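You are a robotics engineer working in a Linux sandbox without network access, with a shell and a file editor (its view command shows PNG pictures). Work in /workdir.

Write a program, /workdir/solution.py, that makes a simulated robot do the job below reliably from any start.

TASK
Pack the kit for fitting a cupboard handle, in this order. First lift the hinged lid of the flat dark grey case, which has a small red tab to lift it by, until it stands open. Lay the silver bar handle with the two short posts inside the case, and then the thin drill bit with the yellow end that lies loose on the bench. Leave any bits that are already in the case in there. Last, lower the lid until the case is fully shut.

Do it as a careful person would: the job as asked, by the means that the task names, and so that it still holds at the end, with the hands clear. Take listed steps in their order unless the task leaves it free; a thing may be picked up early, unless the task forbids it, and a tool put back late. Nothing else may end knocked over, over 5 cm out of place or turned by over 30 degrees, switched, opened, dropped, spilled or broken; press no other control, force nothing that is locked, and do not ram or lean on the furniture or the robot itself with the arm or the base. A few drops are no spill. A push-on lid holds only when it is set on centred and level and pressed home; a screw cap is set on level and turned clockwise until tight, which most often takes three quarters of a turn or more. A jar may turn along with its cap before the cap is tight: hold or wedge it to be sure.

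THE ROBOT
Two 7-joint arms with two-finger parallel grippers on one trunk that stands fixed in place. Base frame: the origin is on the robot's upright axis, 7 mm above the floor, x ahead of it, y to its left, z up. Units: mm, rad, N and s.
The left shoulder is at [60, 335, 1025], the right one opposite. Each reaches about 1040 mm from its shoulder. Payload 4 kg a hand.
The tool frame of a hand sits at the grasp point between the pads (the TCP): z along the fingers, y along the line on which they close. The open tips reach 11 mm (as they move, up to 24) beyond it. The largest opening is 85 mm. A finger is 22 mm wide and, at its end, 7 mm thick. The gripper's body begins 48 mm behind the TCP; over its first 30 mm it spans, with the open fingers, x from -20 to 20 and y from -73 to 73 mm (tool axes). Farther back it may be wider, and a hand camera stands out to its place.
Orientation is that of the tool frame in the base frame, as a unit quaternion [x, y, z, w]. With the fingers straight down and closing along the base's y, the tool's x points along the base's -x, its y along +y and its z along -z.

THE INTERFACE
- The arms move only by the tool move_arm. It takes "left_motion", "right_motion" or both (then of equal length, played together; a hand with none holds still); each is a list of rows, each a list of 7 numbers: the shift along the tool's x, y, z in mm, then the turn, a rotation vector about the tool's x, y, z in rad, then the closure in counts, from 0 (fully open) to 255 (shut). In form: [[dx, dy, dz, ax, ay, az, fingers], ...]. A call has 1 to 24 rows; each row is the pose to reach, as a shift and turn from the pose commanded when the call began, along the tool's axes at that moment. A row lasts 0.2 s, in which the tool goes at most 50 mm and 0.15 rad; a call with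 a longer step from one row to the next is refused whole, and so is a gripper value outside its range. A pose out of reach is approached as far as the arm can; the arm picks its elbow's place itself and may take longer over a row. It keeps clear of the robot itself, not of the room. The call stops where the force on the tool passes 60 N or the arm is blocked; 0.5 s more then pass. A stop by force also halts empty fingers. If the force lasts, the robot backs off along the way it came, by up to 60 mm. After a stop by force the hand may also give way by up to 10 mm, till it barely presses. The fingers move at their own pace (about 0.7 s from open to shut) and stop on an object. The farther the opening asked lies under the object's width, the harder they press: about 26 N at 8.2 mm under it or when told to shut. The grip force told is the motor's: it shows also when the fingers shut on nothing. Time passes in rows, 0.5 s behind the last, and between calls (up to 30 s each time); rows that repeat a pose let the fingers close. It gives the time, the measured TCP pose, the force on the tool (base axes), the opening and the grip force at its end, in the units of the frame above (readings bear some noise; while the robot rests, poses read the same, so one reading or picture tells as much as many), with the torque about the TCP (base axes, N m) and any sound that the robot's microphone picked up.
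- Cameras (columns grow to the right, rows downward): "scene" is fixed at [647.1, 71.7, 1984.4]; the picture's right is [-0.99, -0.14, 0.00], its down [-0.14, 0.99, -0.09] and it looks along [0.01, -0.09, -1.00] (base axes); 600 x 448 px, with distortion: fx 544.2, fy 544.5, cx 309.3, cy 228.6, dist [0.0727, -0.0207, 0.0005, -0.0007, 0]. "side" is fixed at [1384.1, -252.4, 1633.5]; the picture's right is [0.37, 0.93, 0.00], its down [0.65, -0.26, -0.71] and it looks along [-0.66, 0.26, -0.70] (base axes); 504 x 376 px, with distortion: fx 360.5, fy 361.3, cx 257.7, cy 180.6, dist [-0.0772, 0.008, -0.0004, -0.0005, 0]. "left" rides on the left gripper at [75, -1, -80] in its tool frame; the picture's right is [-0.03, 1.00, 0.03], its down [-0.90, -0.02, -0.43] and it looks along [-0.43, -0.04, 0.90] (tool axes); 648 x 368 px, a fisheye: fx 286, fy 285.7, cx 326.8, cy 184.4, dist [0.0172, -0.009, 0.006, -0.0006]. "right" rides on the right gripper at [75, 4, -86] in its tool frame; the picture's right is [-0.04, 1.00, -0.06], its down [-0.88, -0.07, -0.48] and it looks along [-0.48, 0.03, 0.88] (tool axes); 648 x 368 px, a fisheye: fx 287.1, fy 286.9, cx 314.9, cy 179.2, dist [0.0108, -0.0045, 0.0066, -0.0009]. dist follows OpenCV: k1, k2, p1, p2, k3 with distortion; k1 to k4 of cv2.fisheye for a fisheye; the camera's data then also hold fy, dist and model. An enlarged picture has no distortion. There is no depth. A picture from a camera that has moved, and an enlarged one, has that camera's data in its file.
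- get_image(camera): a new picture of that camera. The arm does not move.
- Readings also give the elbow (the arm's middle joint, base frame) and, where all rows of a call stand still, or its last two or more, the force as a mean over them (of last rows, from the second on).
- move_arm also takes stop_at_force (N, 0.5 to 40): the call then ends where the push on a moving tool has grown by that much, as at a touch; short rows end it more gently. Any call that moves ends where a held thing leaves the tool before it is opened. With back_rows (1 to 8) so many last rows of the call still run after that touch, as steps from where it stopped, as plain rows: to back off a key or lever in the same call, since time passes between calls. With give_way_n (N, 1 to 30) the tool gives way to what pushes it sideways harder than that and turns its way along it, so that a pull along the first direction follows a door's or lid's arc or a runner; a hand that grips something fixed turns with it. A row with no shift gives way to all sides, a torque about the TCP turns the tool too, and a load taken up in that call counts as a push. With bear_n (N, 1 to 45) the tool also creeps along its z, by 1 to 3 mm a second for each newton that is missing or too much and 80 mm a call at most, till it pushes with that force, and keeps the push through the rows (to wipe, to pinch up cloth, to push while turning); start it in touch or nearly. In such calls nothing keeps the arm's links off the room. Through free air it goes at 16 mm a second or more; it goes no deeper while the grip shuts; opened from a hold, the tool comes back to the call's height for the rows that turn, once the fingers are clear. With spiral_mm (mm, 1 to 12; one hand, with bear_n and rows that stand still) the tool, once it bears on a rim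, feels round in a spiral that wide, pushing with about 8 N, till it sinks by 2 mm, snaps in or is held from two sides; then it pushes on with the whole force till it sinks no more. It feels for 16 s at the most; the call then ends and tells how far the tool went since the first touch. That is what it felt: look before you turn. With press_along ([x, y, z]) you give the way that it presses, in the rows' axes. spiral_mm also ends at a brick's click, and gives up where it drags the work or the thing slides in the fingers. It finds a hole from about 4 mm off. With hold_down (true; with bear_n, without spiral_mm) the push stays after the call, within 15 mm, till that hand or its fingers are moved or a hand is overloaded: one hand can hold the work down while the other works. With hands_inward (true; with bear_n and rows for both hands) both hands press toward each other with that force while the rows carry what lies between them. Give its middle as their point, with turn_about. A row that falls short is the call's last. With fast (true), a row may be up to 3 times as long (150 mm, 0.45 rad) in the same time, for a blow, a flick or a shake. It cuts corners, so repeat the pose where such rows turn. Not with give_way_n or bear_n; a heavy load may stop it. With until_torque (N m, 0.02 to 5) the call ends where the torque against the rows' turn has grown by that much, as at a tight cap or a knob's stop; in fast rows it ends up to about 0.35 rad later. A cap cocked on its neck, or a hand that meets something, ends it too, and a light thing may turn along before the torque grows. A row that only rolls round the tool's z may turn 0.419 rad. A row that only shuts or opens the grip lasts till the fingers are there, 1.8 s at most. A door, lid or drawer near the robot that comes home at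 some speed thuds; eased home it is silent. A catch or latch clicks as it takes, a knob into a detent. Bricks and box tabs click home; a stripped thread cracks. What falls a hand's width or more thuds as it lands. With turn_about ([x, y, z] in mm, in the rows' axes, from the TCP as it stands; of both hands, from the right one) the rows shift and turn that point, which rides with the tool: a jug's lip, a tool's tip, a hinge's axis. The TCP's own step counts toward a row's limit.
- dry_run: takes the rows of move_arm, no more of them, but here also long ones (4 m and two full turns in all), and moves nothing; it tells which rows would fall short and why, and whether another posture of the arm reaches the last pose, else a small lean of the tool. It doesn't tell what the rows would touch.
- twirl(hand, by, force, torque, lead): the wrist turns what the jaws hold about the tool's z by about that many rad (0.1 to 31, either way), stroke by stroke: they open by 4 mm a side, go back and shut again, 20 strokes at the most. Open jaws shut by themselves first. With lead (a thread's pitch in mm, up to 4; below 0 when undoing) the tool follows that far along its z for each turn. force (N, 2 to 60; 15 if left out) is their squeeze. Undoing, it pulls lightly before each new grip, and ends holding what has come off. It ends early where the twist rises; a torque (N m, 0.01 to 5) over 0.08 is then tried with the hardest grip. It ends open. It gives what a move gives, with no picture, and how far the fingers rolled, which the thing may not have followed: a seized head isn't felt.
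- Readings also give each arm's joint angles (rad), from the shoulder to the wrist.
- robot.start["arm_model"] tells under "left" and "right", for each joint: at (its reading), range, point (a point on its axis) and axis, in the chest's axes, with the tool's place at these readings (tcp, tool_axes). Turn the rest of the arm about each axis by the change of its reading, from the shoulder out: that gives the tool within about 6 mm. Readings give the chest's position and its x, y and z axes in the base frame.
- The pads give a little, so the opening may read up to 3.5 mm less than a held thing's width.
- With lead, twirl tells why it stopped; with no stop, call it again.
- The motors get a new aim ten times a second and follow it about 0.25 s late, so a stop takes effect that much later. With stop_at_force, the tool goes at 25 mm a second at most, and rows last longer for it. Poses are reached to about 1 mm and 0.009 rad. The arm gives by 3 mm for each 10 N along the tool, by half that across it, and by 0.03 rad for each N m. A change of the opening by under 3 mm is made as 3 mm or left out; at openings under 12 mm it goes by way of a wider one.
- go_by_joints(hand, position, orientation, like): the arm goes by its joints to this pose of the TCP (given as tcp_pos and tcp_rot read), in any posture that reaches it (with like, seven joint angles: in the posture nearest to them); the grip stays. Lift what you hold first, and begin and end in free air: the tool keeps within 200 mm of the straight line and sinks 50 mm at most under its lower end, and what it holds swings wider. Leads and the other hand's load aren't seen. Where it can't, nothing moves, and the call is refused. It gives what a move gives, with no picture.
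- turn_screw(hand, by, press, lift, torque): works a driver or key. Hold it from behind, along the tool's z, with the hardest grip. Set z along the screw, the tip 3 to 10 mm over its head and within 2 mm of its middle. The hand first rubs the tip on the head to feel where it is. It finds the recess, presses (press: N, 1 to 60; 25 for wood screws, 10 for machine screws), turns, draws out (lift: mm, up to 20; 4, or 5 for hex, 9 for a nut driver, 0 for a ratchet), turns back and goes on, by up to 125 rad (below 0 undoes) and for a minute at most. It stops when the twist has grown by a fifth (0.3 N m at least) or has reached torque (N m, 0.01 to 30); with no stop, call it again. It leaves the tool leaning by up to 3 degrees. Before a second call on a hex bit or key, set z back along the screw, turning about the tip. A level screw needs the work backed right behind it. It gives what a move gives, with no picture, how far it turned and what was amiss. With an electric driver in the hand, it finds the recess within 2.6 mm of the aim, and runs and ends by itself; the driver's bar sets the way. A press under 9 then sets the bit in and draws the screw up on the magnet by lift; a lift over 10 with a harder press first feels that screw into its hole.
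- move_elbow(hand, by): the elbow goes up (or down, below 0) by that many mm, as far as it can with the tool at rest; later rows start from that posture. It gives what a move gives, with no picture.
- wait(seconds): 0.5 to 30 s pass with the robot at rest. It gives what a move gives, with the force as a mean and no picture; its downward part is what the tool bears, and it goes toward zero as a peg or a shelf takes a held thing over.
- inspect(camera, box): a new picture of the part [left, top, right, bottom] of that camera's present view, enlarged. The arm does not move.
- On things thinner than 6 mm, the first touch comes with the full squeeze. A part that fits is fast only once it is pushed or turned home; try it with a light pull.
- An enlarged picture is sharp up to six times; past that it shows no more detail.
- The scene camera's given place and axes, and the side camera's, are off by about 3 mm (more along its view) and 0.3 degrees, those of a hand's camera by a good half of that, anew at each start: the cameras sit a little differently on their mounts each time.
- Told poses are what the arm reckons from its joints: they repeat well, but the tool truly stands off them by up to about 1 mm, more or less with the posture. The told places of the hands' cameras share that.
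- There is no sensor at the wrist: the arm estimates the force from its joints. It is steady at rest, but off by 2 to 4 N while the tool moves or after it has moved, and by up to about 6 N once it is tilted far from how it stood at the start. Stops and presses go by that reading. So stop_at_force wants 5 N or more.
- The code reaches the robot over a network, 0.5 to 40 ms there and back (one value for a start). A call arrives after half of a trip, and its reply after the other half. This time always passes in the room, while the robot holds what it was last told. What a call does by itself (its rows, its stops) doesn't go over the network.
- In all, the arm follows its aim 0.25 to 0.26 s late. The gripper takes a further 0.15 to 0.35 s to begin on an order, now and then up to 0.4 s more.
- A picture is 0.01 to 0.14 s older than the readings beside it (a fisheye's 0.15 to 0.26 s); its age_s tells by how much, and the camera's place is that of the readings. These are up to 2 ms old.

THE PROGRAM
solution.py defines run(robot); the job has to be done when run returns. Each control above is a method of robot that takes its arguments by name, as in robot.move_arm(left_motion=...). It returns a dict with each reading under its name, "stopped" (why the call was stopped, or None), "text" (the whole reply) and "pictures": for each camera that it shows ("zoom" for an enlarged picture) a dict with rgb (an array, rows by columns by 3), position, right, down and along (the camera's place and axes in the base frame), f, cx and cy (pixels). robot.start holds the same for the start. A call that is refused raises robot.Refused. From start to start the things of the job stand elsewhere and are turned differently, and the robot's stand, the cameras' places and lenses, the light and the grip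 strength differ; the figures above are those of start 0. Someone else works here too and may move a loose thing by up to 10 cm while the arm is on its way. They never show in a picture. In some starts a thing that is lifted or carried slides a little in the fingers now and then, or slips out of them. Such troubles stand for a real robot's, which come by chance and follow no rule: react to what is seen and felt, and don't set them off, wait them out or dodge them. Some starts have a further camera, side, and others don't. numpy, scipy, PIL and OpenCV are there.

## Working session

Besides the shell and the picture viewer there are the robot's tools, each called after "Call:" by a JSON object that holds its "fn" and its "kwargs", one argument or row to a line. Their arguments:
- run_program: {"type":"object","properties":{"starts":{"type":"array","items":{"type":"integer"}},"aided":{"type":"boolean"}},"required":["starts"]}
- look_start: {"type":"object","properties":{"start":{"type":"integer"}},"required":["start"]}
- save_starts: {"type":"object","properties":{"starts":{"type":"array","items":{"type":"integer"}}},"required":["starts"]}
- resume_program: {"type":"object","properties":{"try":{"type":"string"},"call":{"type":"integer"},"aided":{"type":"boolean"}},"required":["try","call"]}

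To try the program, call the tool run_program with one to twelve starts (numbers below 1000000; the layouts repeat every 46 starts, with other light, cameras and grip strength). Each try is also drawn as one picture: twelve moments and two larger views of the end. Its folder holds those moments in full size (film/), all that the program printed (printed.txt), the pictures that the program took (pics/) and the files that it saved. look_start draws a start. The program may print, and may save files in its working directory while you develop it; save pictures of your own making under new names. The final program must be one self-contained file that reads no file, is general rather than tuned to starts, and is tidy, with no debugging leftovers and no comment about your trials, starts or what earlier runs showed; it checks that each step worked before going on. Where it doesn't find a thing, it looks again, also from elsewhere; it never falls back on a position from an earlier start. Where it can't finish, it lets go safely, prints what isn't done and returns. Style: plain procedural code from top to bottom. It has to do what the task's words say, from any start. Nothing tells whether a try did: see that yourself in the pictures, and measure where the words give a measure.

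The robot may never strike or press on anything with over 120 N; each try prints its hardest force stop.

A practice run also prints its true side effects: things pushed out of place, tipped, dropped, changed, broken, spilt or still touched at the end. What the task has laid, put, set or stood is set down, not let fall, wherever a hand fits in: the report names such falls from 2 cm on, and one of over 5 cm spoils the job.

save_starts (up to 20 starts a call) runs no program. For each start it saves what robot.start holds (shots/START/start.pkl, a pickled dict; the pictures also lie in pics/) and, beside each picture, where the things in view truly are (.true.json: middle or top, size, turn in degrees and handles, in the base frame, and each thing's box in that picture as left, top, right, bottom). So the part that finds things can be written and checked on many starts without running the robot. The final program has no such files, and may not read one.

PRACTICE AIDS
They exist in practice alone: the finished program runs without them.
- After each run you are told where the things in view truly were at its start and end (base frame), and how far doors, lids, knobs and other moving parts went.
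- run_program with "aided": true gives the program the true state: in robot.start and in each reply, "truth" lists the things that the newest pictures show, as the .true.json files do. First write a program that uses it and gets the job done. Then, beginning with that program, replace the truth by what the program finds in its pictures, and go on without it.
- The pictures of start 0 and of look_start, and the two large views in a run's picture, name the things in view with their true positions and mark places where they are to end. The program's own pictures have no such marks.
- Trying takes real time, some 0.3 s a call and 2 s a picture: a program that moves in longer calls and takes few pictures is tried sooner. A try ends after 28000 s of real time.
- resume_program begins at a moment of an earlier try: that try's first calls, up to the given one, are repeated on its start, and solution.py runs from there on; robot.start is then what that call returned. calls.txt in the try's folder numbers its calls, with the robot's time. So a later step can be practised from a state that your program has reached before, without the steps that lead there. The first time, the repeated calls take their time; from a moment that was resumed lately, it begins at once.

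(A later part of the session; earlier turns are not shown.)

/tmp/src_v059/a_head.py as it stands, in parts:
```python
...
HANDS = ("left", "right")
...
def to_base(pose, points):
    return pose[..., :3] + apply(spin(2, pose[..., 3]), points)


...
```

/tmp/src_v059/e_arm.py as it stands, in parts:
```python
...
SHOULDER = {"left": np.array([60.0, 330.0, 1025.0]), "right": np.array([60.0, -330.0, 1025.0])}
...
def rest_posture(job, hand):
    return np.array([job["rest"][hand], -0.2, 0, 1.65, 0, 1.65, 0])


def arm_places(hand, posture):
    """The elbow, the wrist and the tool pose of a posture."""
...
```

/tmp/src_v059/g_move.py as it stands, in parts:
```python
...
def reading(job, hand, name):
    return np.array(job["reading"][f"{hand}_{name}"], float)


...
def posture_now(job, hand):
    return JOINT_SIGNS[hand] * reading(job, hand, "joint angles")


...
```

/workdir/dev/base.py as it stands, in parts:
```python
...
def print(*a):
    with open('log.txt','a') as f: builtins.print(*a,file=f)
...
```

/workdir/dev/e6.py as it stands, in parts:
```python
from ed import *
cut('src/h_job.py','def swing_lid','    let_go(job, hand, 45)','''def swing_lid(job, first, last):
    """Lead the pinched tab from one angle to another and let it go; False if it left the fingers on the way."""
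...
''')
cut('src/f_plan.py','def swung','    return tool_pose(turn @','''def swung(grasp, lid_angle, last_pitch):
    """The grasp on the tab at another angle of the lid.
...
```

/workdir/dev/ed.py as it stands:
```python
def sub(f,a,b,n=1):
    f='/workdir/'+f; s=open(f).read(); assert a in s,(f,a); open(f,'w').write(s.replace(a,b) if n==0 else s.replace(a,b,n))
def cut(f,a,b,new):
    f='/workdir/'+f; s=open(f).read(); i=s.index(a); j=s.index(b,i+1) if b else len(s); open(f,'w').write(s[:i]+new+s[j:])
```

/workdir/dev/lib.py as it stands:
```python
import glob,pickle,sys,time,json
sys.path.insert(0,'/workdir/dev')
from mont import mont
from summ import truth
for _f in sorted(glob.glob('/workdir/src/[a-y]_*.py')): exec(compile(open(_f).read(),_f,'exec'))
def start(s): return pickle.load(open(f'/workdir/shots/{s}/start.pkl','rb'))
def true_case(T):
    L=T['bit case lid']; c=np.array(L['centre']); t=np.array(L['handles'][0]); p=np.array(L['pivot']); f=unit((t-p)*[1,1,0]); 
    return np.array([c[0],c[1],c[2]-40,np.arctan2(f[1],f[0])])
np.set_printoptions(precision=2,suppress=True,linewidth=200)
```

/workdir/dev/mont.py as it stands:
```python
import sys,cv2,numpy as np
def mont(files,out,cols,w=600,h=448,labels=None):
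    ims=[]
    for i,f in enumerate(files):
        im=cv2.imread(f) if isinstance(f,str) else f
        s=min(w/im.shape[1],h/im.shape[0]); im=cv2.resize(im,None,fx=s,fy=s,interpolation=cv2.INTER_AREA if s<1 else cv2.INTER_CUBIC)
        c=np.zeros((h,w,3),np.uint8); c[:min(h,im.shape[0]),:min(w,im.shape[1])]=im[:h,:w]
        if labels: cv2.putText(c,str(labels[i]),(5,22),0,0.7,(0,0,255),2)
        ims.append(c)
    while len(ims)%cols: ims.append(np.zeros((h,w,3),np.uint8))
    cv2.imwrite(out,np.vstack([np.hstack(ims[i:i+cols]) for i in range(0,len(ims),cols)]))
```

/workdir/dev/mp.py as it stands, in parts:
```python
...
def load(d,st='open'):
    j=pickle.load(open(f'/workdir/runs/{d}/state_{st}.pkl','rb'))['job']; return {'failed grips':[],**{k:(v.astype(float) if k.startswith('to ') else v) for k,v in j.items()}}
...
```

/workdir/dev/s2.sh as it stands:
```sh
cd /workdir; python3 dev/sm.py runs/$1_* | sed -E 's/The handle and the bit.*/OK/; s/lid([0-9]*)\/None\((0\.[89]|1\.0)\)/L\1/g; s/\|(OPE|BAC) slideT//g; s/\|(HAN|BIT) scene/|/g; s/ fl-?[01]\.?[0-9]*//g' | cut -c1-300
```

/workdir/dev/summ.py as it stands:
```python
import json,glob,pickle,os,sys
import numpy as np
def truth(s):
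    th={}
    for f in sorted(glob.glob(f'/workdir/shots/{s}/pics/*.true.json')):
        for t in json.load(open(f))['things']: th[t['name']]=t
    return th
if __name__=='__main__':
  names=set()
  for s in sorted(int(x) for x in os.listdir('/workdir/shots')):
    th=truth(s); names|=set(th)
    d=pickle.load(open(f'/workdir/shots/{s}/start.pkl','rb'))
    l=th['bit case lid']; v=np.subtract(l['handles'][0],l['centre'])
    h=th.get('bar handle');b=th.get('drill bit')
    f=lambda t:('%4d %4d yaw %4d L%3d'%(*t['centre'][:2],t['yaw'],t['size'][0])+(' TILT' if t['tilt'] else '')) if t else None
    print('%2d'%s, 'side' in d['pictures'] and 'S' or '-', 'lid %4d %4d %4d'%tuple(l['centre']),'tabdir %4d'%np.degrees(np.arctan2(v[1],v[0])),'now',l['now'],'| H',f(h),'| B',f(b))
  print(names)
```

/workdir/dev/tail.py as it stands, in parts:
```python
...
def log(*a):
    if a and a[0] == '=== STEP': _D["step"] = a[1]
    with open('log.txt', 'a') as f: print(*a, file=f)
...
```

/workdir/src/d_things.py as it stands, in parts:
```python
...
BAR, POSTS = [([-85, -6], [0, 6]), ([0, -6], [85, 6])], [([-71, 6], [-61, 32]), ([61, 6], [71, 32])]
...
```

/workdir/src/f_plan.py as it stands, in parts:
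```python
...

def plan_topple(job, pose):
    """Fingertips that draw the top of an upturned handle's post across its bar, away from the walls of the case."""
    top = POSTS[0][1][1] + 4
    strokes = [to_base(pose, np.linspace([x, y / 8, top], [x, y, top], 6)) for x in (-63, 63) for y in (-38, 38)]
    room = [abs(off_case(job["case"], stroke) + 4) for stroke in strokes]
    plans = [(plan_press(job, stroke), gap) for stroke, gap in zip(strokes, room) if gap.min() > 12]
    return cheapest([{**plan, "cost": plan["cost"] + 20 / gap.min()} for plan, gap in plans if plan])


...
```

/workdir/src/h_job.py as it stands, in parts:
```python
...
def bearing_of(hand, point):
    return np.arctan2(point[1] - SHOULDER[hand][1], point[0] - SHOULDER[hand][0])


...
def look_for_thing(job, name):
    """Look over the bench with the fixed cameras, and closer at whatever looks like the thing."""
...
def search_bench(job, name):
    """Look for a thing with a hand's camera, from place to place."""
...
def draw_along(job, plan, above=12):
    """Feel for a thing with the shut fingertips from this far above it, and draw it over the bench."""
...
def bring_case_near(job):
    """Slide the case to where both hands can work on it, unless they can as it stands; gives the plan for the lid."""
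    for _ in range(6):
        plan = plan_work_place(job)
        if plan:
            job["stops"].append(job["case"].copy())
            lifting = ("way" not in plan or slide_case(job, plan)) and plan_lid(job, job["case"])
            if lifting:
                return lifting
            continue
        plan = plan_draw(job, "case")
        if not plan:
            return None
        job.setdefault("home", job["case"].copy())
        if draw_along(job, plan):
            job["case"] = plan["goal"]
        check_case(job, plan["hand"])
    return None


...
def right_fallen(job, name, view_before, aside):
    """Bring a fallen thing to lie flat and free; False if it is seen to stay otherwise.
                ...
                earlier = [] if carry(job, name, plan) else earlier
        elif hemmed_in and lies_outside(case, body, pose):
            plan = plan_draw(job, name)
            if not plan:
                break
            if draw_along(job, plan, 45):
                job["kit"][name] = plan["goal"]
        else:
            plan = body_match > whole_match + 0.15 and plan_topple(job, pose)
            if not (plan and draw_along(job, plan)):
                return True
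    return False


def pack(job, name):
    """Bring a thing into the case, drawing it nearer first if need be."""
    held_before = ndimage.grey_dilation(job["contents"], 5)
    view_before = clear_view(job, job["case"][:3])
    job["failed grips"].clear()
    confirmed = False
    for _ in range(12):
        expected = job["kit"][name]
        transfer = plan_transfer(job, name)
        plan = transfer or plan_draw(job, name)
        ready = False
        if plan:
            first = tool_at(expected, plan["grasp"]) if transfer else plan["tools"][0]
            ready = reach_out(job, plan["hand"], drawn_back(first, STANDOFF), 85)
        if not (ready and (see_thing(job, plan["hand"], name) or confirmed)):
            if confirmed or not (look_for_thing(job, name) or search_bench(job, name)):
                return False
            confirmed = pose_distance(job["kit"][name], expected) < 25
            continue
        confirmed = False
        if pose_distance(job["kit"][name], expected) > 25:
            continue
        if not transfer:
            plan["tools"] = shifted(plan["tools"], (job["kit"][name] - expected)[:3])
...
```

```bash
cd /workdir/dev; python3 - <<'E'
from ed import *
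cut('src/f_plan.py','def plan_topple(job, pose):','    room = [abs(','''def plan_topple(job, pose, lean):
    """Fingertips that draw down the top of a raised post, this far (mm) beside the bar, away from the case's walls."""
    tops = [np.array([x, lean, POSTS[0][1][1] + 4]) for x in (-63, 63)]
    strokes = [to_base(pose, top + np.linspace([0, y / 8, 0], [0, y, 0], 6)) for top in tops for y in (-38, 38)]
''')
sub('src/h_job.py','''    for _ in range(6):
        last = job["kit"][name]
''','''    leans = [0, 16, -16, 0]
    for _ in range(9):
        last = job["kit"][name]
''')
sub('src/h_job.py','''            plan = body_match > whole_match + 0.15 and plan_topple(job, pose)
            if not (plan and draw_along(job, plan)):
                return True
''','''            plan = leans and body_match > whole_match + 0.15 and plan_topple(job, pose, leans.pop())
            if not plan:
                return True
            draw_along(job, plan)
''')
sub('src/h_job.py','''def pack(job, name):''','''def find_again(job, name, view_before):
    """Look for a thing that doesn't show as expected: elsewhere on the bench, rolled over, or hidden from afar."""
    return (look_for_thing(job, name)
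            or right_fallen(job, name, view_before, job["kit"][name]) and look_for_thing(job, name)
            or search_bench(job, name))


def pack(job, name):''')
sub('src/h_job.py','''            if confirmed or not (look_for_thing(job, name) or search_bench(job, name)):''','''            if confirmed or not find_again(job, name, view_before):''')
E
cd ..; for s in 1063 1068; do grep -A1 -B1 "see fallen" runs/061_start$s/log.txt | cut -c1-170; done; grep -n "carry \[" -B8 runs/061_start1063/log.txt | sed -E 's/ q \[[^]]*\]//; s/  +/ /g' | cut -c1-140 | sed -n 10,20p
sed -i 's/^MODE = .*/MODE = {(770, 92): 7, (657, 215): 6, (696, 96): 2, (674, 109): 1, (747, 218): 2, (808, 60): 7, (588, 167): 7, (718, 255): 6}/' dev/x8.py; dev/build.sh dev/tail.py dev/x8.py
```

```text
  PIC 14 scene T case [ 565.  135.  842. -106.] lid 99.9 H [ 566.3 -144.5  842.    60. ] [842.0, 854.0] B [ 590.1 -154.1  842.  -121. ]
see fallen 0.23 0.65 [ 562.5 -146.5  841.3   59.4] [ 5.9  2.6  0.  -0. ]
grip point [45.  0.  0.] (np.float64(45.0), np.float64(17.37807211510632)) False
  PIC 14 scene T case [ 529.  236.  847. -101.] lid 99.2 H [612.4 -43.2 847.  -53. ] [847.0, 859.0] B [ 588.3  -71.1  847.  -143. ]
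see fallen 0.47 0.81 [611.3 -37.6 847.5 127.3] [-0.7 -6.   0.   0. ]
grip point [30.  0.  0.] (np.float64(29.999999999999993), np.float64(14.51636098262846)) False
--
150- 96 move r n1 t215 [ 590. -105.4 874.4] F [0.6 0.3 6.7] w 11.9 30.6 
151- 97 move r n4 t216 [ 585.2 -105.1 913. ] F [-1.1 0.9 -2.3] w 11.9 29.9 
152- 98 move r n24 t222 [583.7 77.4 917. ] F [ 0.1 -0.5 -2.6] w 11.9 31.0 
153- 99 move r n21 t225 [584.6 77.9 885.2] F [-0.2 1.4 -2.4] w 11.9 30.3 {'stop_at_force': 7} ["stopped in row 15 (right hand): the force on
154-laid 14.354671741397965 [-0.2 1.4 -2.4]
155- 100 move r n1 t226 [583.6 77.9 886.3] F [-0.6 1.9 -0.7] w 20.0 0.0 
156- 101 move r n6 t228 [572.3 81. 955.3] F [ 0.5 -0.2 -2.6] w 20.5 0.0 
157- 102 move r n1 t230 [572.4 80.9 955.1] F [ 0.6 -0.1 -2.3] w 85.3 0.0 
158:carry ['handle'] -> True case [ 564.8 136.2 841.3 -105.5] real 409
--
1810 solution.py
```

Call:
{"fn": "run_program", "kwargs": {
  "starts": [1067,1059,1061,1062,1063,1068],
  "aided": true
}}

```text
start 1067: the program ran to its end; ended at 391 s after 174 calls; force stops 0; side effects: bit case was pushed out of place; picture: runs/062_start1067/film.png
truly, at the start (base frame, mm): bit case lid middle [589.0, 168.0, 897.0], turned to -0.0 degrees (shut 0.0, open 100.0); bar handle middle [847.0, -148.0, 863.0], turned -99.0 degrees; bit case top [588.0, 167.0, 861.0], turned 114.0 degrees; drill bit middle [555.0, -81.0, 865.0], turned -16.0 degrees; bit case middle [588.0, 167.0, 875.0], turned 114.0 degrees
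truly, at the end (base frame, mm): bit case lid middle [476.0, 211.0, 983.0], turned to 100.0 degrees (shut 0.0, open 100.0); bar handle middle [558.0, 109.0, 867.0], turned 42.0 degrees; bit case top [537.0, 143.0, 861.0], turned 42.0 degrees; drill bit middle [568.0, 191.0, 873.0], turned 177.0 degrees; drill bit middle [519.0, 149.0, 868.0], turned 42.0 degrees; drill bit middle [556.0, 137.0, 868.0], turned 43.0 degrees; bit case middle [537.0, 143.0, 875.0], turned 42.0 degrees; drill bit middle [509.0, 189.0, 869.0], turned 42.0 degrees; try square middle [804.0, 445.0, 863.0], turned -27.0 degrees
truly, parts that move: bit case lid turns from 0 (shut) to 100 (open) degrees: -0 at the start, -0 to 100 on the way, 100 at the end
stopped

start 1059: the program ran to its end; ended at 234 s after 112 calls; force stops 0; side effects: bit case was pushed out of place; picture: runs/062_start1059/film.png
truly, at the start (base frame, mm): bit case lid middle [698.0, 96.0, 885.0], turned to -0.0 degrees (shut 0.0, open 100.0); bar handle middle [558.0, -177.0, 851.0], turned -12.0 degrees; bit case top [696.0, 96.0, 849.0], turned 89.0 degrees; drill bit middle [512.0, -236.0, 853.0], turned -179.0 degrees
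truly, at the end (base frame, mm): bit case lid middle [516.0, 190.0, 971.0], turned to 99.9 degrees (shut 0.0, open 100.0); bar handle middle [523.0, -269.0, 851.0], turned -170.0 degrees; bit case top [577.0, 121.0, 849.0], turned 42.0 degrees; drill bit middle [512.0, -236.0, 853.0], turned -173.0 degrees; try square middle [929.0, 417.0, 851.0], turned 38.0 degrees; drill bit middle [550.0, 167.0, 857.0], turned 42.0 degrees; bit case middle [577.0, 121.0, 863.0], turned 42.0 degrees; drill bit middle [596.0, 116.0, 856.0], turned 42.0 degrees; drill bit middle [558.0, 128.0, 856.0], turned 42.0 degrees
truly, parts that move: bit case lid turns from 0 (shut) to 100 (open) degrees: -0 at the start, -0 to 100 on the way, 99.9 at the end
stopped

start 1061: the program ran to its end; ended at 281 s after 122 calls; force stops 0; side effects: bit case was pushed out of place; picture: runs/062_start1061/film.png
truly, at the start (base frame, mm): bit case lid middle [673.0, 110.0, 895.0], turned to -0.0 degrees (shut 0.0, open 100.0); bar handle middle [803.0, -175.0, 861.0], turned -81.0 degrees; bit case top [674.0, 109.0, 859.0], turned -129.0 degrees; drill bit middle [576.0, -168.0, 863.0], turned -165.0 degrees
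truly, at the end (base frame, mm): bit case lid middle [585.0, 168.0, 981.0], turned to 99.6 degrees (shut 0.0, open 100.0); bar handle middle [531.0, 50.0, 868.0], turned -20.0 degrees; bit case top [554.0, 83.0, 859.0], turned -20.0 degrees; drill bit middle [601.0, 64.0, 867.0], turned 160.0 degrees; drill bit middle [558.0, 63.0, 866.0], turned -20.0 degrees; bit case middle [554.0, 83.0, 873.0], turned -20.0 degrees; drill bit middle [551.0, 103.0, 866.0], turned -20.0 degrees; drill bit middle [582.0, 129.0, 867.0], turned -20.0 degrees
truly, parts that move: bit case lid turns from 0 (shut) to 100 (open) degrees: -0 at the start, -0 to 99.6 on the way, 99.6 at the end
stopped

start 1062: the program ran to its end; ended at 356 s after 160 calls; force stops 0; side effects: bit case was pushed out of place; picture: runs/062_start1062/film.png
truly, at the start (base frame, mm): bit case lid middle [747.0, 216.0, 882.0], turned to -0.0 degrees (shut 0.0, open 100.0); bar handle middle [744.0, -12.0, 848.0], turned 174.0 degrees; bit case top [747.0, 218.0, 846.0], turned 3.0 degrees; drill bit middle [569.0, -30.0, 850.0], turned 78.0 degrees
truly, at the end (base frame, mm): bit case lid middle [520.0, 289.0, 968.0], turned to 99.2 degrees (shut 0.0, open 100.0); bar handle middle [491.0, 165.0, 852.0], turned -10.0 degrees; bit case top [506.0, 200.0, 846.0], turned -9.0 degrees; drill bit middle [559.0, 193.0, 854.0], turned 170.0 degrees; drill bit middle [514.0, 183.0, 853.0], turned -7.0 degrees; bit case middle [506.0, 200.0, 860.0], turned -9.0 degrees; drill bit middle [499.0, 219.0, 853.0], turned -9.0 degrees; drill bit middle [525.0, 250.0, 853.0], turned -9.0 degrees; try square middle [873.0, 482.0, 848.0], turned 31.0 degrees
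truly, parts that move: bit case lid turns from 0 (shut) to 100 (open) degrees: -0 at the start, -0 to 100 on the way, 99.2 at the end
stopped

start 1063: the program ran to its end; ended at 268 s after 117 calls; force stops 0; side effects: bit case was pushed out of place; picture: runs/062_start1063/film.png
truly, at the start (base frame, mm): bit case lid middle [806.0, 60.0, 881.0], turned to -0.0 degrees (shut 0.0, open 100.0); bar handle middle [767.0, -213.0, 848.0], turned -137.0 degrees; bit case top [808.0, 60.0, 846.0], turned -89.0 degrees; drill bit middle [562.0, -188.0, 850.0], turned -121.0 degrees
truly, at the end (base frame, mm): bit case lid middle [589.0, 220.0, 968.0], turned to 99.9 degrees (shut 0.0, open 100.0); bar handle middle [536.0, 103.0, 856.0], turned -18.0 degrees; bit case top [562.0, 133.0, 846.0], turned -17.0 degrees; drill bit middle [612.0, 121.0, 854.0], turned 162.0 degrees; drill bit middle [568.0, 114.0, 852.0], turned -17.0 degrees; bit case middle [562.0, 133.0, 860.0], turned -17.0 degrees; drill bit middle [558.0, 152.0, 853.0], turned -17.0 degrees; drill bit middle [588.0, 180.0, 853.0], turned -17.0 degrees; try square middle [893.0, 445.0, 847.0], turned 41.0 degrees
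truly, parts that move: bit case lid turns from 0 (shut) to 100 (open) degrees: -0 at the start, -0 to 99.9 on the way, 99.9 at the end
stopped

start 1068: the program ran to its end; ended at 304 s after 132 calls; force stops 0; side effects: bit case was pushed out of place; picture: runs/062_start1068/film.png
truly, at the start (base frame, mm): bit case lid middle [716.0, 255.0, 887.0], turned to -0.0 degrees (shut 0.0, open 100.0); bar handle middle [697.0, -77.0, 853.0], turned -141.0 degrees; bit case top [718.0, 255.0, 851.0], turned -106.0 degrees; drill bit middle [561.0, -93.0, 855.0], turned -143.0 degrees
truly, at the end (base frame, mm): bit case lid middle [546.0, 326.0, 973.0], turned to 99.2 degrees (shut 0.0, open 100.0); bar handle middle [513.0, 201.0, 857.0], turned -11.0 degrees; bit case top [529.0, 237.0, 851.0], turned -11.0 degrees; drill bit middle [580.0, 221.0, 859.0], turned 154.0 degrees; drill bit middle [537.0, 218.0, 858.0], turned -10.0 degrees; bit case middle [529.0, 237.0, 865.0], turned -11.0 degrees; drill bit middle [523.0, 256.0, 858.0], turned -11.0 degrees; drill bit middle [549.0, 286.0, 859.0], turned -11.0 degrees
truly, parts that move: bit case lid turns from 0 (shut) to 100 (open) degrees: -0 at the start, -0 to 100 on the way, 99.2 at the end
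stopped
```

```bash
cd /workdir; dev/s2.sh 062 | sed -E 's/lid[0-9./()]* //g'; for d in runs/062_*; do grep -A1 -B1 "see fallen" $d/log.txt | grep -v '^--' | sed -E 's/np.float64//g; s/(\.[0-9][0-9])[0-9]+/\1/g; s/.*lid [0-9.]* H/H/; s/ B .*//; s/see fallen ([0-9. -]*) \[.*/\1/; s/  +/ /g' | paste - - - | sed "s/^/${d: -4} /"; done; awk '/STEP handle/,0' runs/062_start1059/log.txt | grep -v "^  [0-9]* go_b" | sed -E 's/ q \[[^]]*\]//; s/  +/ /g; s/np.float64//g; s/T case.*lid//' | cut -c1-150 | grep -v " move " | sed -n 8,40p
```

```text
1059:  relT6 | put (30, 16, 0) s0.94 laid15 scene fallen0.20/0.36 sh0 scene s0.42 scene s0.25 scene s0.18 scene s0.11 scene s0.09 s- s0.17 s0.12 s0.0 s-0.15 s0.25 s0.25 s0.35 s0.2 s0.37 |SHU stopped
1061:  relT7 | put (-25, 8, -90) s0.91 laid12 scene fallen0.93/0.88 drawF scene fallen0.92/0.88 sh0 scene s0.93 s0.82 laid6 sh3228 | s0.97 laid1 sh836 |SHU stopped
1062: |FEE STOP@10  relT7 | put (30, 16, 0) s0.95 laid-2 scene fallen0.12/0.76 drawT scene fallen0.20/0.86 drawF scene fallen0.20/0.86 drawF scene fallen0.20/0.86 drawF scene fallen0.20/0.86 drawF scene fallen0.20/0.86 sh0 scene s1.04 s0.98 laid5 sh2832 | s1.0 laid1 
1063:  relT7 | put (5, 0, 100) s0.9 laid13 scene fallen0.77/0.73 sh0 scene s0.77 s0.83 laid0 sh3132 | s0.87 laid2 sh888 |SHU stopped
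1067:  relT10 | put (5, 0, 100) s0.87 laid13 scene fallen0.85/0.80 laid-3 !carry scene fallen0.86/0.82 drawT scene fallen0.49/0.86 drawF scene fallen0.49/0.85 drawF scene fallen0.71/0.87 drawF scene fallen0.70/0.87 drawF scene fallen0.70/0.87 sh0 scene s0.74 s0.78 
1068:  relT7 | put (0, -16, 180) s0.98 laid6 scene fallen0.88/0.85 sh0 scene s1.04 s0.93 laid-3 !carry scene fallen0.89/0.86 sh4 scene s1.04 s0.97 laid2 sh2544 | s1.03 laid1 sh980 |SHU stopped
1059 H [ 520.9 -257.2 845. -170. ] [845.0, 857.0]	0.20 0.36	 83 go_b l n0 t189 [ 540.2 139.3 1203.4] F [-3.1 -1.5 1.3] w 85.1 0.0 q [-0.3 0.2 -0.1 1.1 0. 1.4 0.5] {'dq': 0.06} 
1061 H [ 649.4 -158.6 855. -76. ] [855.0, 867.0]	0.93 0.88	grip point [-30. 0. 0.] ((-30.00), (18.32)) True
1061 H [ 704.4 -207.6 855. -76. ] [855.0, 867.0]	0.92 0.88	grip point [0. 0. 0.] ((0.0), (57.45)) False
1062 H [553.2 -36.8 842. 77. ] [842.0, 854.0]	0.12 0.76	grip point [0. 0. 0.] ((0.0), (0.0)) True
1062 H [515.3 -27.2 842. 80. ] [842.0, 854.0]	0.20 0.86	grip point [0. 0. 0.] ((0.0), (24.00)) False
1062 H [515.3 -27.2 842. 80. ] [842.0, 854.0]	0.20 0.86	grip point [0. 0. 0.] ((0.0), (23.91)) False
1062 H [515.3 -27.2 842. 80. ] [842.0, 854.0]	0.20 0.86	grip point [0. 0. 0.] ((0.0), (24.10)) False
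1062 H [515.3 -27.2 842. 80. ] [842.0, 854.0]	0.20 0.86	grip point [0. 0. 0.] ((0.0), (23.93)) False
1062 H [515.3 -27.2 842. 80. ] [842.0, 854.0]	0.20 0.86	grip point [0. 0. 0.] ((0.0), (23.88)) False
1063 H [ 578.3 -158.1 858. -21. ] [858.0, 870.0]	0.77 0.73	grip point [-45. 0. 0.] ((-45.0), (18.42)) False
1067 H [514.1 -69.6 873. -96. ] [873.0, 885.0]	0.85 0.80	grip point [45. 0. 27.8] ((-45.0), (22.29)) True
1067 H [514.1 -69.6 873. -96. ] [873.0, 885.0]	0.86 0.82	grip point [45. 0. 27.8] ((-45.0), (22.20)) True
1067 H [ 461.3 -127.1 857. -103. ] [857.0, 890.0]	0.49 0.86	grip point [0. 0. 0.] ((0.0), (49.38)) False
1067 H [ 461.3 -127.1 857. -103. ] [857.0, 890.0]	0.49 0.85	grip point [0. 0. 0.] ((0.0), (49.01)) False
1067 H [ 458.1 -126.6 857. -96. ] [857.0, 869.0]	0.71 0.87	grip point [0. 0. 0.] ((0.0), (47.73)) False
1067 H [ 458.1 -126.6 857. -96. ] [857.0, 869.0]	0.70 0.87	grip point [0. 0. 0.] ((0.0), (47.92)) False
1067 H [ 458.1 -126.6 857. -96. ] [857.0, 869.0]	0.70 0.87	grip point [0. 0. 0.] ((0.0), (48.14)) False
1068 H [586.6 -47.3 847. 39. ] [847.0, 859.0]	0.88 0.85	grip point [45. 0. 0.] ((45.0), (16.96)) False
1068 H [600.2 35.4 847. 37. ] [847.0, 859.0]	0.89 0.86	grip point [0. 0. 0.] ((0.0), (44.34)) False
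carry ['handle'] -> True case [574.1 120.7 845.3 -48.3] real 479
 PIC 14 scene  99.9 H [ 520.9 -257.2 845. -170. ] [845.0, 857.0] B [ 554.7 -230.8 845. -173. ]
see fallen 0.20 0.36 [ 507.5 -232.1 845.3 7.3] [ 5.2 -6.8 0. 0. ]
 PIC 15 left  99.9 H [ 520.9 -257.2 845. -170. ] [845.0, 857.0] B [ 554.7 -230.8 845. -173. ]
match [0.8 0. ]
look_into_case [] -> True case [574.1 120. 845.3 -48.4] real 500
shows 0.0
 PIC 16 scene  99.9 H [ 520.9 -257.2 845. -170. ] [845.0, 857.0] B [ 554.7 -230.8 845. -173. ]
 PIC 17 scene  99.9 H [ 520.9 -257.2 845. -170. ] [845.0, 857.0] B [ 554.7 -230.8 845. -173. ]
see handle [(0.42, array([666.5, 213.9, 845.3, 311.3]))]
 PIC 18 scene  99.9 H [ 520.9 -257.2 845. -170. ] [845.0, 857.0] B [ 554.7 -230.8 845. -173. ]
see handle [(0.25, array([850.7, 362.2, 845.3, 309.5])), (0.01, array([846.7, 339. , 845.3, 335.7]))]
 PIC 19 scene  99.9 H [ 520.9 -257.2 845. -170. ] [845.0, 857.0] B [ 554.7 -230.8 845. -173. ]
see handle [(0.18, array([501.3, 299.2, 845.3, 38.7])), (0.1, array([531.8, 277. , 845.3, 274. ]))]
 PIC 20 scene  99.9 H [ 520.9 -257.2 845. -170. ] [845.0, 857.0] B [ 554.7 -230.8 845. -173. ]
see handle [(0.11, array([558.7, 271.2, 845.3, 350.5])), (0.08, array([565.4, 292.2, 845.3, 165.2]))]
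 PIC 21 scene  99.9 H [ 520.9 -257.2 845. -170. ] [845.0, 857.0] B [ 554.7 -230.8 845. -173. ]
see handle [(0.09, array([631.5, 331.6, 845.3, 89. ])), (0.06, array([654.8, 319.4, 845.3, 232.8]))]
 PIC 22 side  99.9 H [ 520.9 -257.2 845. -170. ] [845.0, 857.0] B [ 554.7 -230.8 845. -173. ]
 PIC 23 side  99.9 H [ 520.9 -257.2 845. -170. ] [845.0, 857.0] B [ 554.7 -230.8 845. -173. ]
see handle []
 PIC 24 side  99.9 H [ 520.9 -257.2 845. -170. ] [845.0, 857.0] B [ 554.7 -230.8 845. -173. ]
see handle [(0.17, array([444.5, 62.3, 845.3, 113. ]))]
 PIC 25 side  99.9 H [ 520.9 -257.2 845. -170. ] [845.0, 857.0] B [ 554.7 -230.8 845. -173. ]
see handle [(0.12, array([437.7, -14.5, 845.3, 223.9])), (0.12, array([456.6, -3.7, 845.3, 85.5]))]
 PIC 26 side  99.9 H [ 520.9 -257.2 845. -170. ] [845.0, 857.0] B [ 554.7 -230.8 845. -173. ]
see handle [(0.0, array([518.1, -6.6, 845.3, 149.2]))]
 PIC 27 right  99.9 H [ 520.9 -257.2 845. -170. ] [845.0, 857.0] B [ 554.7 -230.8 845. -173. ]
see handle [(-0.15, array([644.6, 243.5, 845.3, 312.9]))]
 PIC 28 right  99.9 H [ 520.9 -257.2 845. -170. ] [845.0, 857.0] B [ 554.7 -230.8 845. -173. ]
see handle [(0.25, array([441.2, 14.6, 845.3, 111.8])), (0.2, array([432.9, 68.7, 845.3, 269.4]))]
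 PIC 29 left  99.9 H [ 520.9 -257.2 845. -170. ] [845.0, 857.0] B [ 554.7 -230.8 845. -173. ]
see handle [(0.25, array([437.1, 236.9, 845.3, 281.6])), (0.18, array([433. , 257.4, 845.3, 280.6]))]
```

```bash
cd /workdir; grep -E "^  (9|10|11|12|13) " runs/062_start1062/log.txt | cut -c1-420; grep -E "^  (9|10|11|12|13) " runs/061_start1062/log.txt | cut -c1-420; python3 - <<'E'
import pickle,sys
sys.path.insert(0,'dev'); from mont import mont
L=open('runs/062_start1059/log.txt').read().split('\n')
ims=[pickle.load(open(f'runs/062_start1059/view{n:02d}.pkl','rb'))['picture']['rgb'][...,::-1] for n in (14,16,27)]
mont(ims,'dev/m0.png',3,500,420)
E
```

```text
  10 go_b l n0 t25 [ 350.9  262.4 1217.2] F [-2.2 -2.2 -1.6] w 85.3 0.1 q [-1.8 -0.4  0.9  1.4  0.4  1.8  1.7] {'dq': 1.68} ['the left forearm leant on something, up to 61 N', 'hardest press of base, trunk or arm so far: 66 N', 'stops so far: 2', 'stopped (left hand): the arm was blocked (forearm on something outside); the commanded pose is now the measured one']
  11 move l n1 t27 [ 350.9  262.8 1217.1] F [-2.2 -1.9 -1.9] w 0.0 27.3 q [-1.8 -0.4  0.9  1.4  0.4  1.8  1.7]  ['hardest press of base, trunk or arm so far: 66 N', 'stops so far: 2']
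  12 go_b l n0 t32 [741.6 221.5 978.9] F [ 0.4 -0.8 -0.4] w 0.0 27.6 q [-0.2  0.9  0.   0.7  0.   1.4  0. ] {'dq': 0.01} ['hardest press of base, trunk or arm so far: 66 N', 'stops so far: 2']
  13 move l n4 t34 [753.8 219.9 930.7] F [-0.3 -1.6  1.8] w 0.0 27.3 q [-0.2  0.9  0.   0.8 -0.   1.3  0. ]  ['hardest press of base, trunk or arm so far: 66 N', 'stops so far: 2']
  10 go_b l n0 t26 [741.6 222.4 979.7] F [-0.1 -0.7  1. ] w 85.3 0.1 q [-0.2  0.9  0.   0.7  0.   1.4  0. ] {'dq': 0.0} ['the left forearm leant on something, up to 44 N', 'hardest press of base, trunk or arm so far: 66 N', 'stops so far: 1']
  11 move l n1 t28 [741.3 221.8 979.9] F [ 1.2 -1.2  0.6] w 0.0 27.3 q [-0.2  0.9  0.   0.7  0.   1.4  0. ]  ['hardest press of base, trunk or arm so far: 66 N', 'stops so far: 1']
  12 move l n4 t29 [754.2 219.4 929.8] F [ 1.2 -0.9  1.7] w 0.0 27.0 q [-0.2  0.9  0.   0.8  0.   1.3  0. ]  ['hardest press of base, trunk or arm so far: 66 N', 'stops so far: 1']
  13 move l n14 t32 [753.3 219.8 910.5] F [-0.4 -1.9  2.1] w 0.0 24.1 q [-0.2  0.9  0.   0.8  0.   1.2  0. ] {'stop_at_force': 7} ['hardest press of base, trunk or arm so far: 66 N', 'stops so far: 1', "stopped in row 11 (left hand): the force on the tool changed by as much as was asked; the commanded pose now lies on the row's line, as far along as the tool got"]
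```

View /workdir/dev/m0.png

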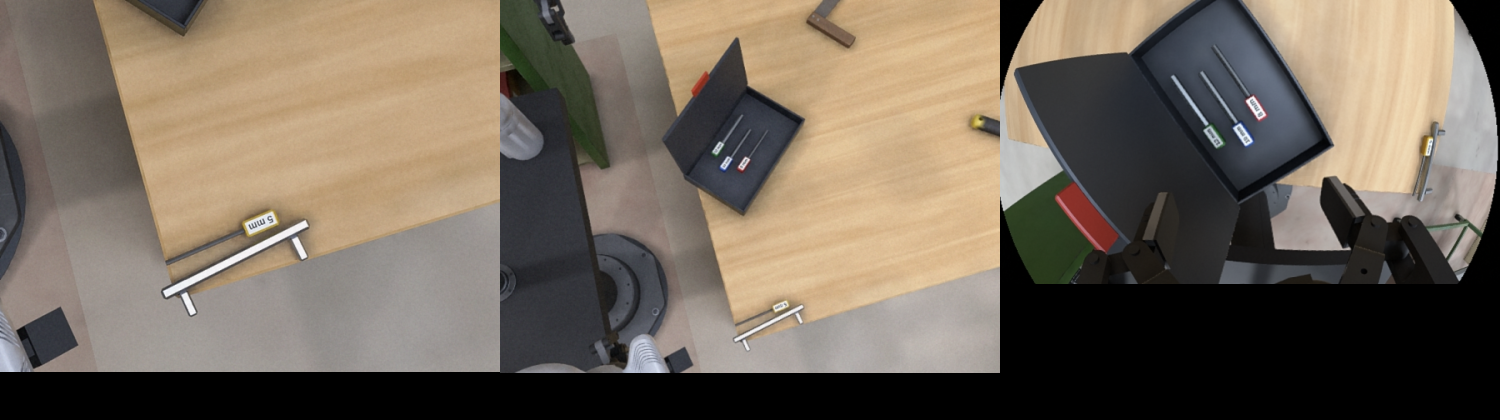

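```bash
cd /workdir; grep -E "^  (1|2) " runs/062_start1062/log.txt | cut -c1-420; for f in runs/0[3-6]*/log.txt; do grep -H -m1 -E "hardest press|leant" $f | sed -E 's/F \[[^]]*\] w [0-9. ]*//; s/; the commanded.*//' | cut -c1-330; done; python3 - <<'E'
import pickle,numpy as np
j=pickle.load(open('runs/062_start1062/state_feel.pkl','rb'))['job']; print(j['rest'],j['sector'])
E
```

```text
  1 go_b l n0 t4 [ 341.2  284.6 1199.8] F [1.8 0.1 0.5] w 85.3 0.0 q [-1.9 -0.5  0.9  1.5  0.5  1.8  1.7] {'dq': 1.74} ['the left forearm leant on something, up to 66 N', 'hardest press of base, trunk or arm so far: 66 N', 'stops so far: 1', 'stopped (left hand): the arm was blocked (forearm on something outside); the commanded pose is now the measured one']
  2 go_b r n0 t12 [ 240.9 -170.5 1166.4] F [ 0.5 -0.3 -1.5] w 85.3 0.0 q [ 0.7 -0.2  0.   1.6  0.   1.7 -0. ] {'dq': 0.04} ['hardest press of base, trunk or arm so far: 66 N', 'stops so far: 1']
runs/034_start36/log.txt:  1 go_b l n0 t3 [ 369.2  259.3 1189.1] q [-2.1 -0.5  1.2  1.4  0.5  1.8  2. ] {'dq': 2.05} ['the left forearm leant on something, up to 54 N', 'hardest press of base, trunk or arm so far: 47 N', 'stops so far: 1', 'stopped (left hand): the arm was blocked (forearm on something outside)
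runs/061_start1062/log.txt:  1 go_b l n0 t4 [ 341.2  284.6 1199.8] q [-1.9 -0.5  0.9  1.5  0.5  1.8  1.7] {'dq': 1.74} ['the left forearm leant on something, up to 66 N', 'hardest press of base, trunk or arm so far: 66 N', 'stops so far: 1', 'stopped (left hand): the arm was blocked (forearm on something outside)
runs/062_start1062/log.txt:  1 go_b l n0 t4 [ 341.2  284.6 1199.8] q [-1.9 -0.5  0.9  1.5  0.5  1.8  1.7] {'dq': 1.74} ['the left forearm leant on something, up to 66 N', 'hardest press of base, trunk or arm so far: 66 N', 'stops so far: 1', 'stopped (left hand): the arm was blocked (forearm on something outside)
{'left': np.float64(0.0), 'right': np.float64(0.28010797529805376)} {'left': np.float64(0.04542327942157701), 'right': np.float64(-0.28010797529805376)}
```

View /workdir/runs/059_start1062/film.png

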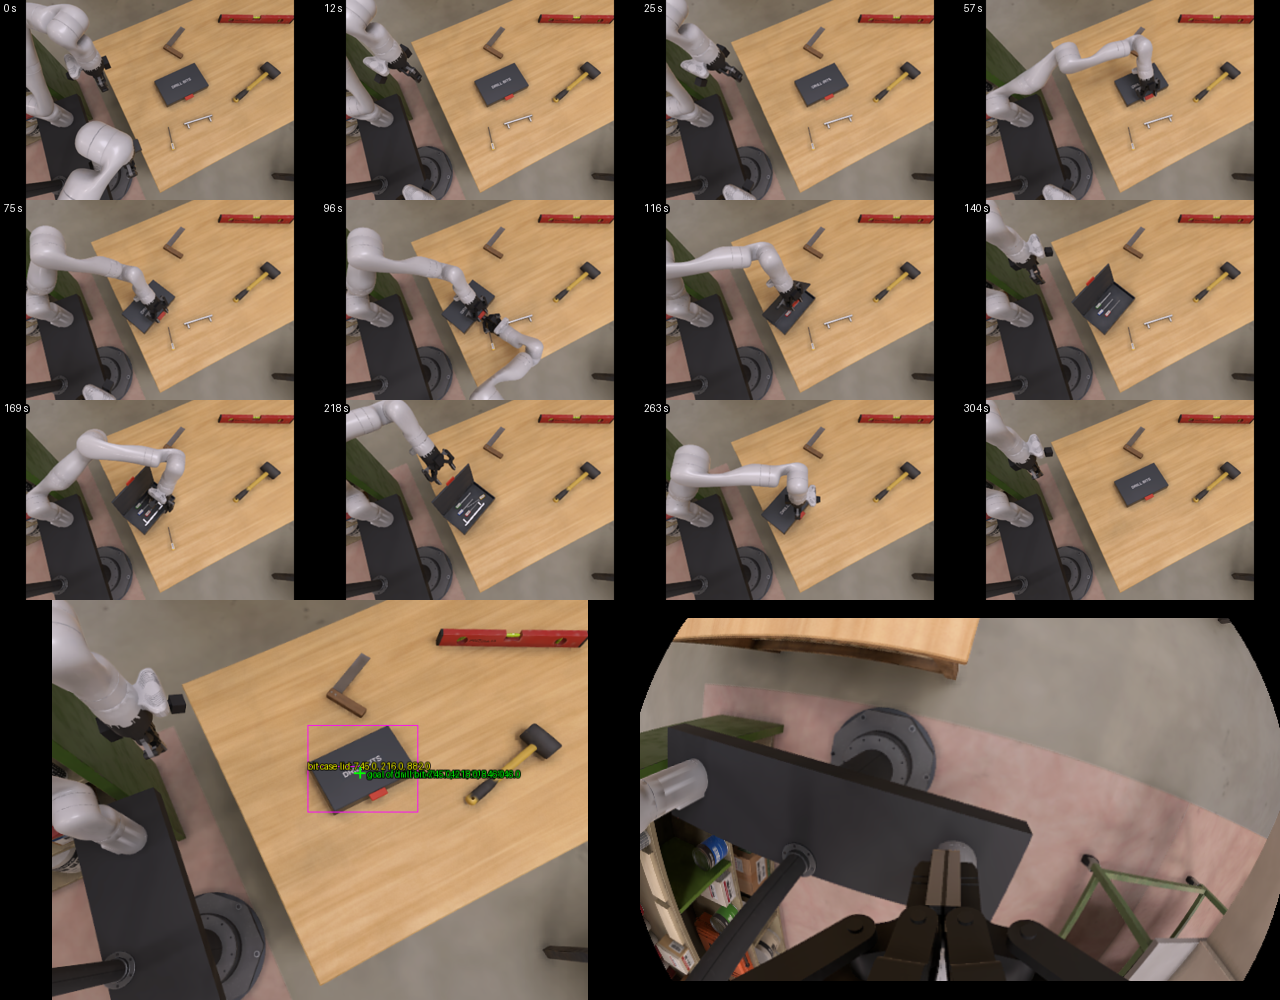

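Call:
{"fn": "save_starts", "kwargs": {
  "starts": [1062]
}}

```text
shots/1062: start.pkl, pics/000_scene.true.json, pics/000_right.true.json, pics/000_left.true.json, pics/000_side.true.json
```

```bash
cd /workdir; cat > dev/q0.py <<'E'
exec(open('/workdir/dev/lib.py').read())
import os
S=sorted(int(s) for s in os.listdir('/workdir/shots')); print(len(S))
rows=[]
for s in S:
    st=start(s); job={'reading':st,'rest':{}}
    for h in HANDS:
        q=posture_now(job,h); job['rest'][h]=bearing_of(h,reading(job,h,'tcp_pos')); g=rest_posture(job,h)
        e,w,t=arm_places(h,np.linspace(q,g,41))
        line=np.linspace(e[0],e[-1],101); dev=np.linalg.norm(e[:,None]-line,axis=-1).min(1).max()
        lw=np.linspace(w[0],w[-1],101); dw=np.linalg.norm(w[:,None]-lw,axis=-1).min(1).max()
        rows.append((dev,s,h,q,e[0]-SHOULDER[h],e[20]-SHOULDER[h],e[-1]-SHOULDER[h],dw))
pickle.dump([(r[1],r[2],r[3]) for r in rows],open('/tmp/q0.pkl','wb'))
rows.sort(key=lambda r:-r[0])
for r in rows[:22]: print('%3.0f %3.0f'%(r[0],r[7]),r[1],r[2][0],r[3],r[4][:2].round(),r[5][:2].round(),r[6][:2].round())
print(np.percentile([r[0] for r in rows],[50,75,90]), np.percentile([r[7] for r in rows],[50,75,90,100]))
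print([j['range'] for j in start(0)['arm_model']['left']['joints']] if 'joints' in start(0)['arm_model']['left'] else start(0)['arm_model']['left'].keys())
E
python3 dev/q0.py; python3 - <<'E'
import sys; sys.path.insert(0,'/workdir/dev'); from mont import mont
mont([f'/workdir/shots/1062/pics/000_{c}.png' for c in ('scene','side')],'/workdir/dev/m0.png',2,640,480)
E
```

```text
61
 88  61 1062 l [-2.2  -0.56  1.18  1.46  0.54  1.87  2.23] [132. 182.] [-56. 146.] [-82.  17.]
 83  58 36 l [-2.2  -0.53  1.22  1.44  0.52  1.86  2.27] [126. 172.] [-53. 141.] [-82.  18.]
 74  53 26 l [-2.12 -0.5   1.21  1.45  0.48  1.85  2.33] [105. 171.] [-58. 132.] [-82.  16.]
 66  51 29 l [-2.15 -0.44  1.31  1.41  0.44  1.82  2.39] [ 98. 149.] [-49. 122.] [-82.  18.]
 60  68 34 l [ 0.88  0.34 -1.56  1.38  0.34  1.75  2.52] [ 89. 107.] [27.  9.] [-81.  19.]
 58  75 42 r [-0.89  0.32  1.58  1.29 -0.33  1.84 -2.55] [  83. -103.] [24. -8.] [-82. -17.]
 55  56 10 l [-1.95 -0.4   1.17  1.32  0.4   1.96  2.49] [ 60. 152.] [-63. 107.] [-83.  10.]
 45  46 53 l [-1.17  0.15  1.57  1.41 -0.15  1.73 -2.76] [ 25. -59.] [-9.  5.] [-83. -12.]
 45  40 50 l [-1.9  -0.35  1.25  1.42  0.34  1.83  2.55] [ 46. 135.] [-58.  97.] [-83.  13.]
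 42  47 11 l [ 0.7   0.23 -1.24  1.33  0.21  1.73  2.65] [72. 61.] [5. 1.] [-81.  22.]
 40  33 37 r [ 1.97 -0.3  -1.37  1.45 -0.3   1.75 -2.59] [  48. -114.] [-49. -92.] [-82. -17.]
 37  40 47 r [-0.52  0.23  1.07  1.31 -0.2   1.72 -2.63] [ 82. -47.] [ 6. -1.] [-80. -25.]
 36  36 24 l [-0.73  0.64 -0.01  0.53  0.01  1.98  2.4 ] [ 186. -167.] [ 67. -61.] [-62.  56.]
 33  34 53 r [ 0.66  0.59  0.14  0.61 -0.08  1.94 -2.4 ] [186. 144.] [63. 52.] [-63. -54.]
 28  28 7 r [ 0.61  0.52  0.13  0.73 -0.07  1.89 -2.44] [173. 120.] [55. 40.] [-66. -52.]
 26  27 25 r [ 0.58  0.5   0.15  0.8  -0.08  1.84 -2.44] [169. 112.] [51. 37.] [-66. -51.]
 25  25 45 r [ 0.62  0.49  0.03  0.78 -0.01  1.88 -2.5 ] [160. 116.] [49. 36.] [-67. -50.]
 25  26 40 l [-0.24  0.12  0.87  1.34 -0.09  1.72 -2.52] [ 50. -12.] [-16.  -2.] [-74. -40.]
 25  25 44 r [ 0.58  0.48  0.12  0.8  -0.06  1.86 -2.48] [163. 107.] [49. 34.] [-67. -50.]
 23  30 28 r [ 0.43  0.34  0.52  0.94 -0.18  1.9  -2.27] [127.  58.] [24. 16.] [-62. -56.]
 23  24 50 r [ 0.47  0.44  0.24  0.91 -0.11  1.8  -2.47] [158.  81.] [43. 25.] [-69. -47.]
 23  24 45 l [-0.39  0.12  0.8   1.33 -0.08  1.73 -2.74] [ 45. -18.] [-18.   1.] [-80. -24.]
[ 8.02 13.62 35.81] [ 7.97 13.76 33.51 74.63]
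dict_keys(['at', 'range', 'point', 'axis', 'slides', 'tcp', 'tool_axes'])
```

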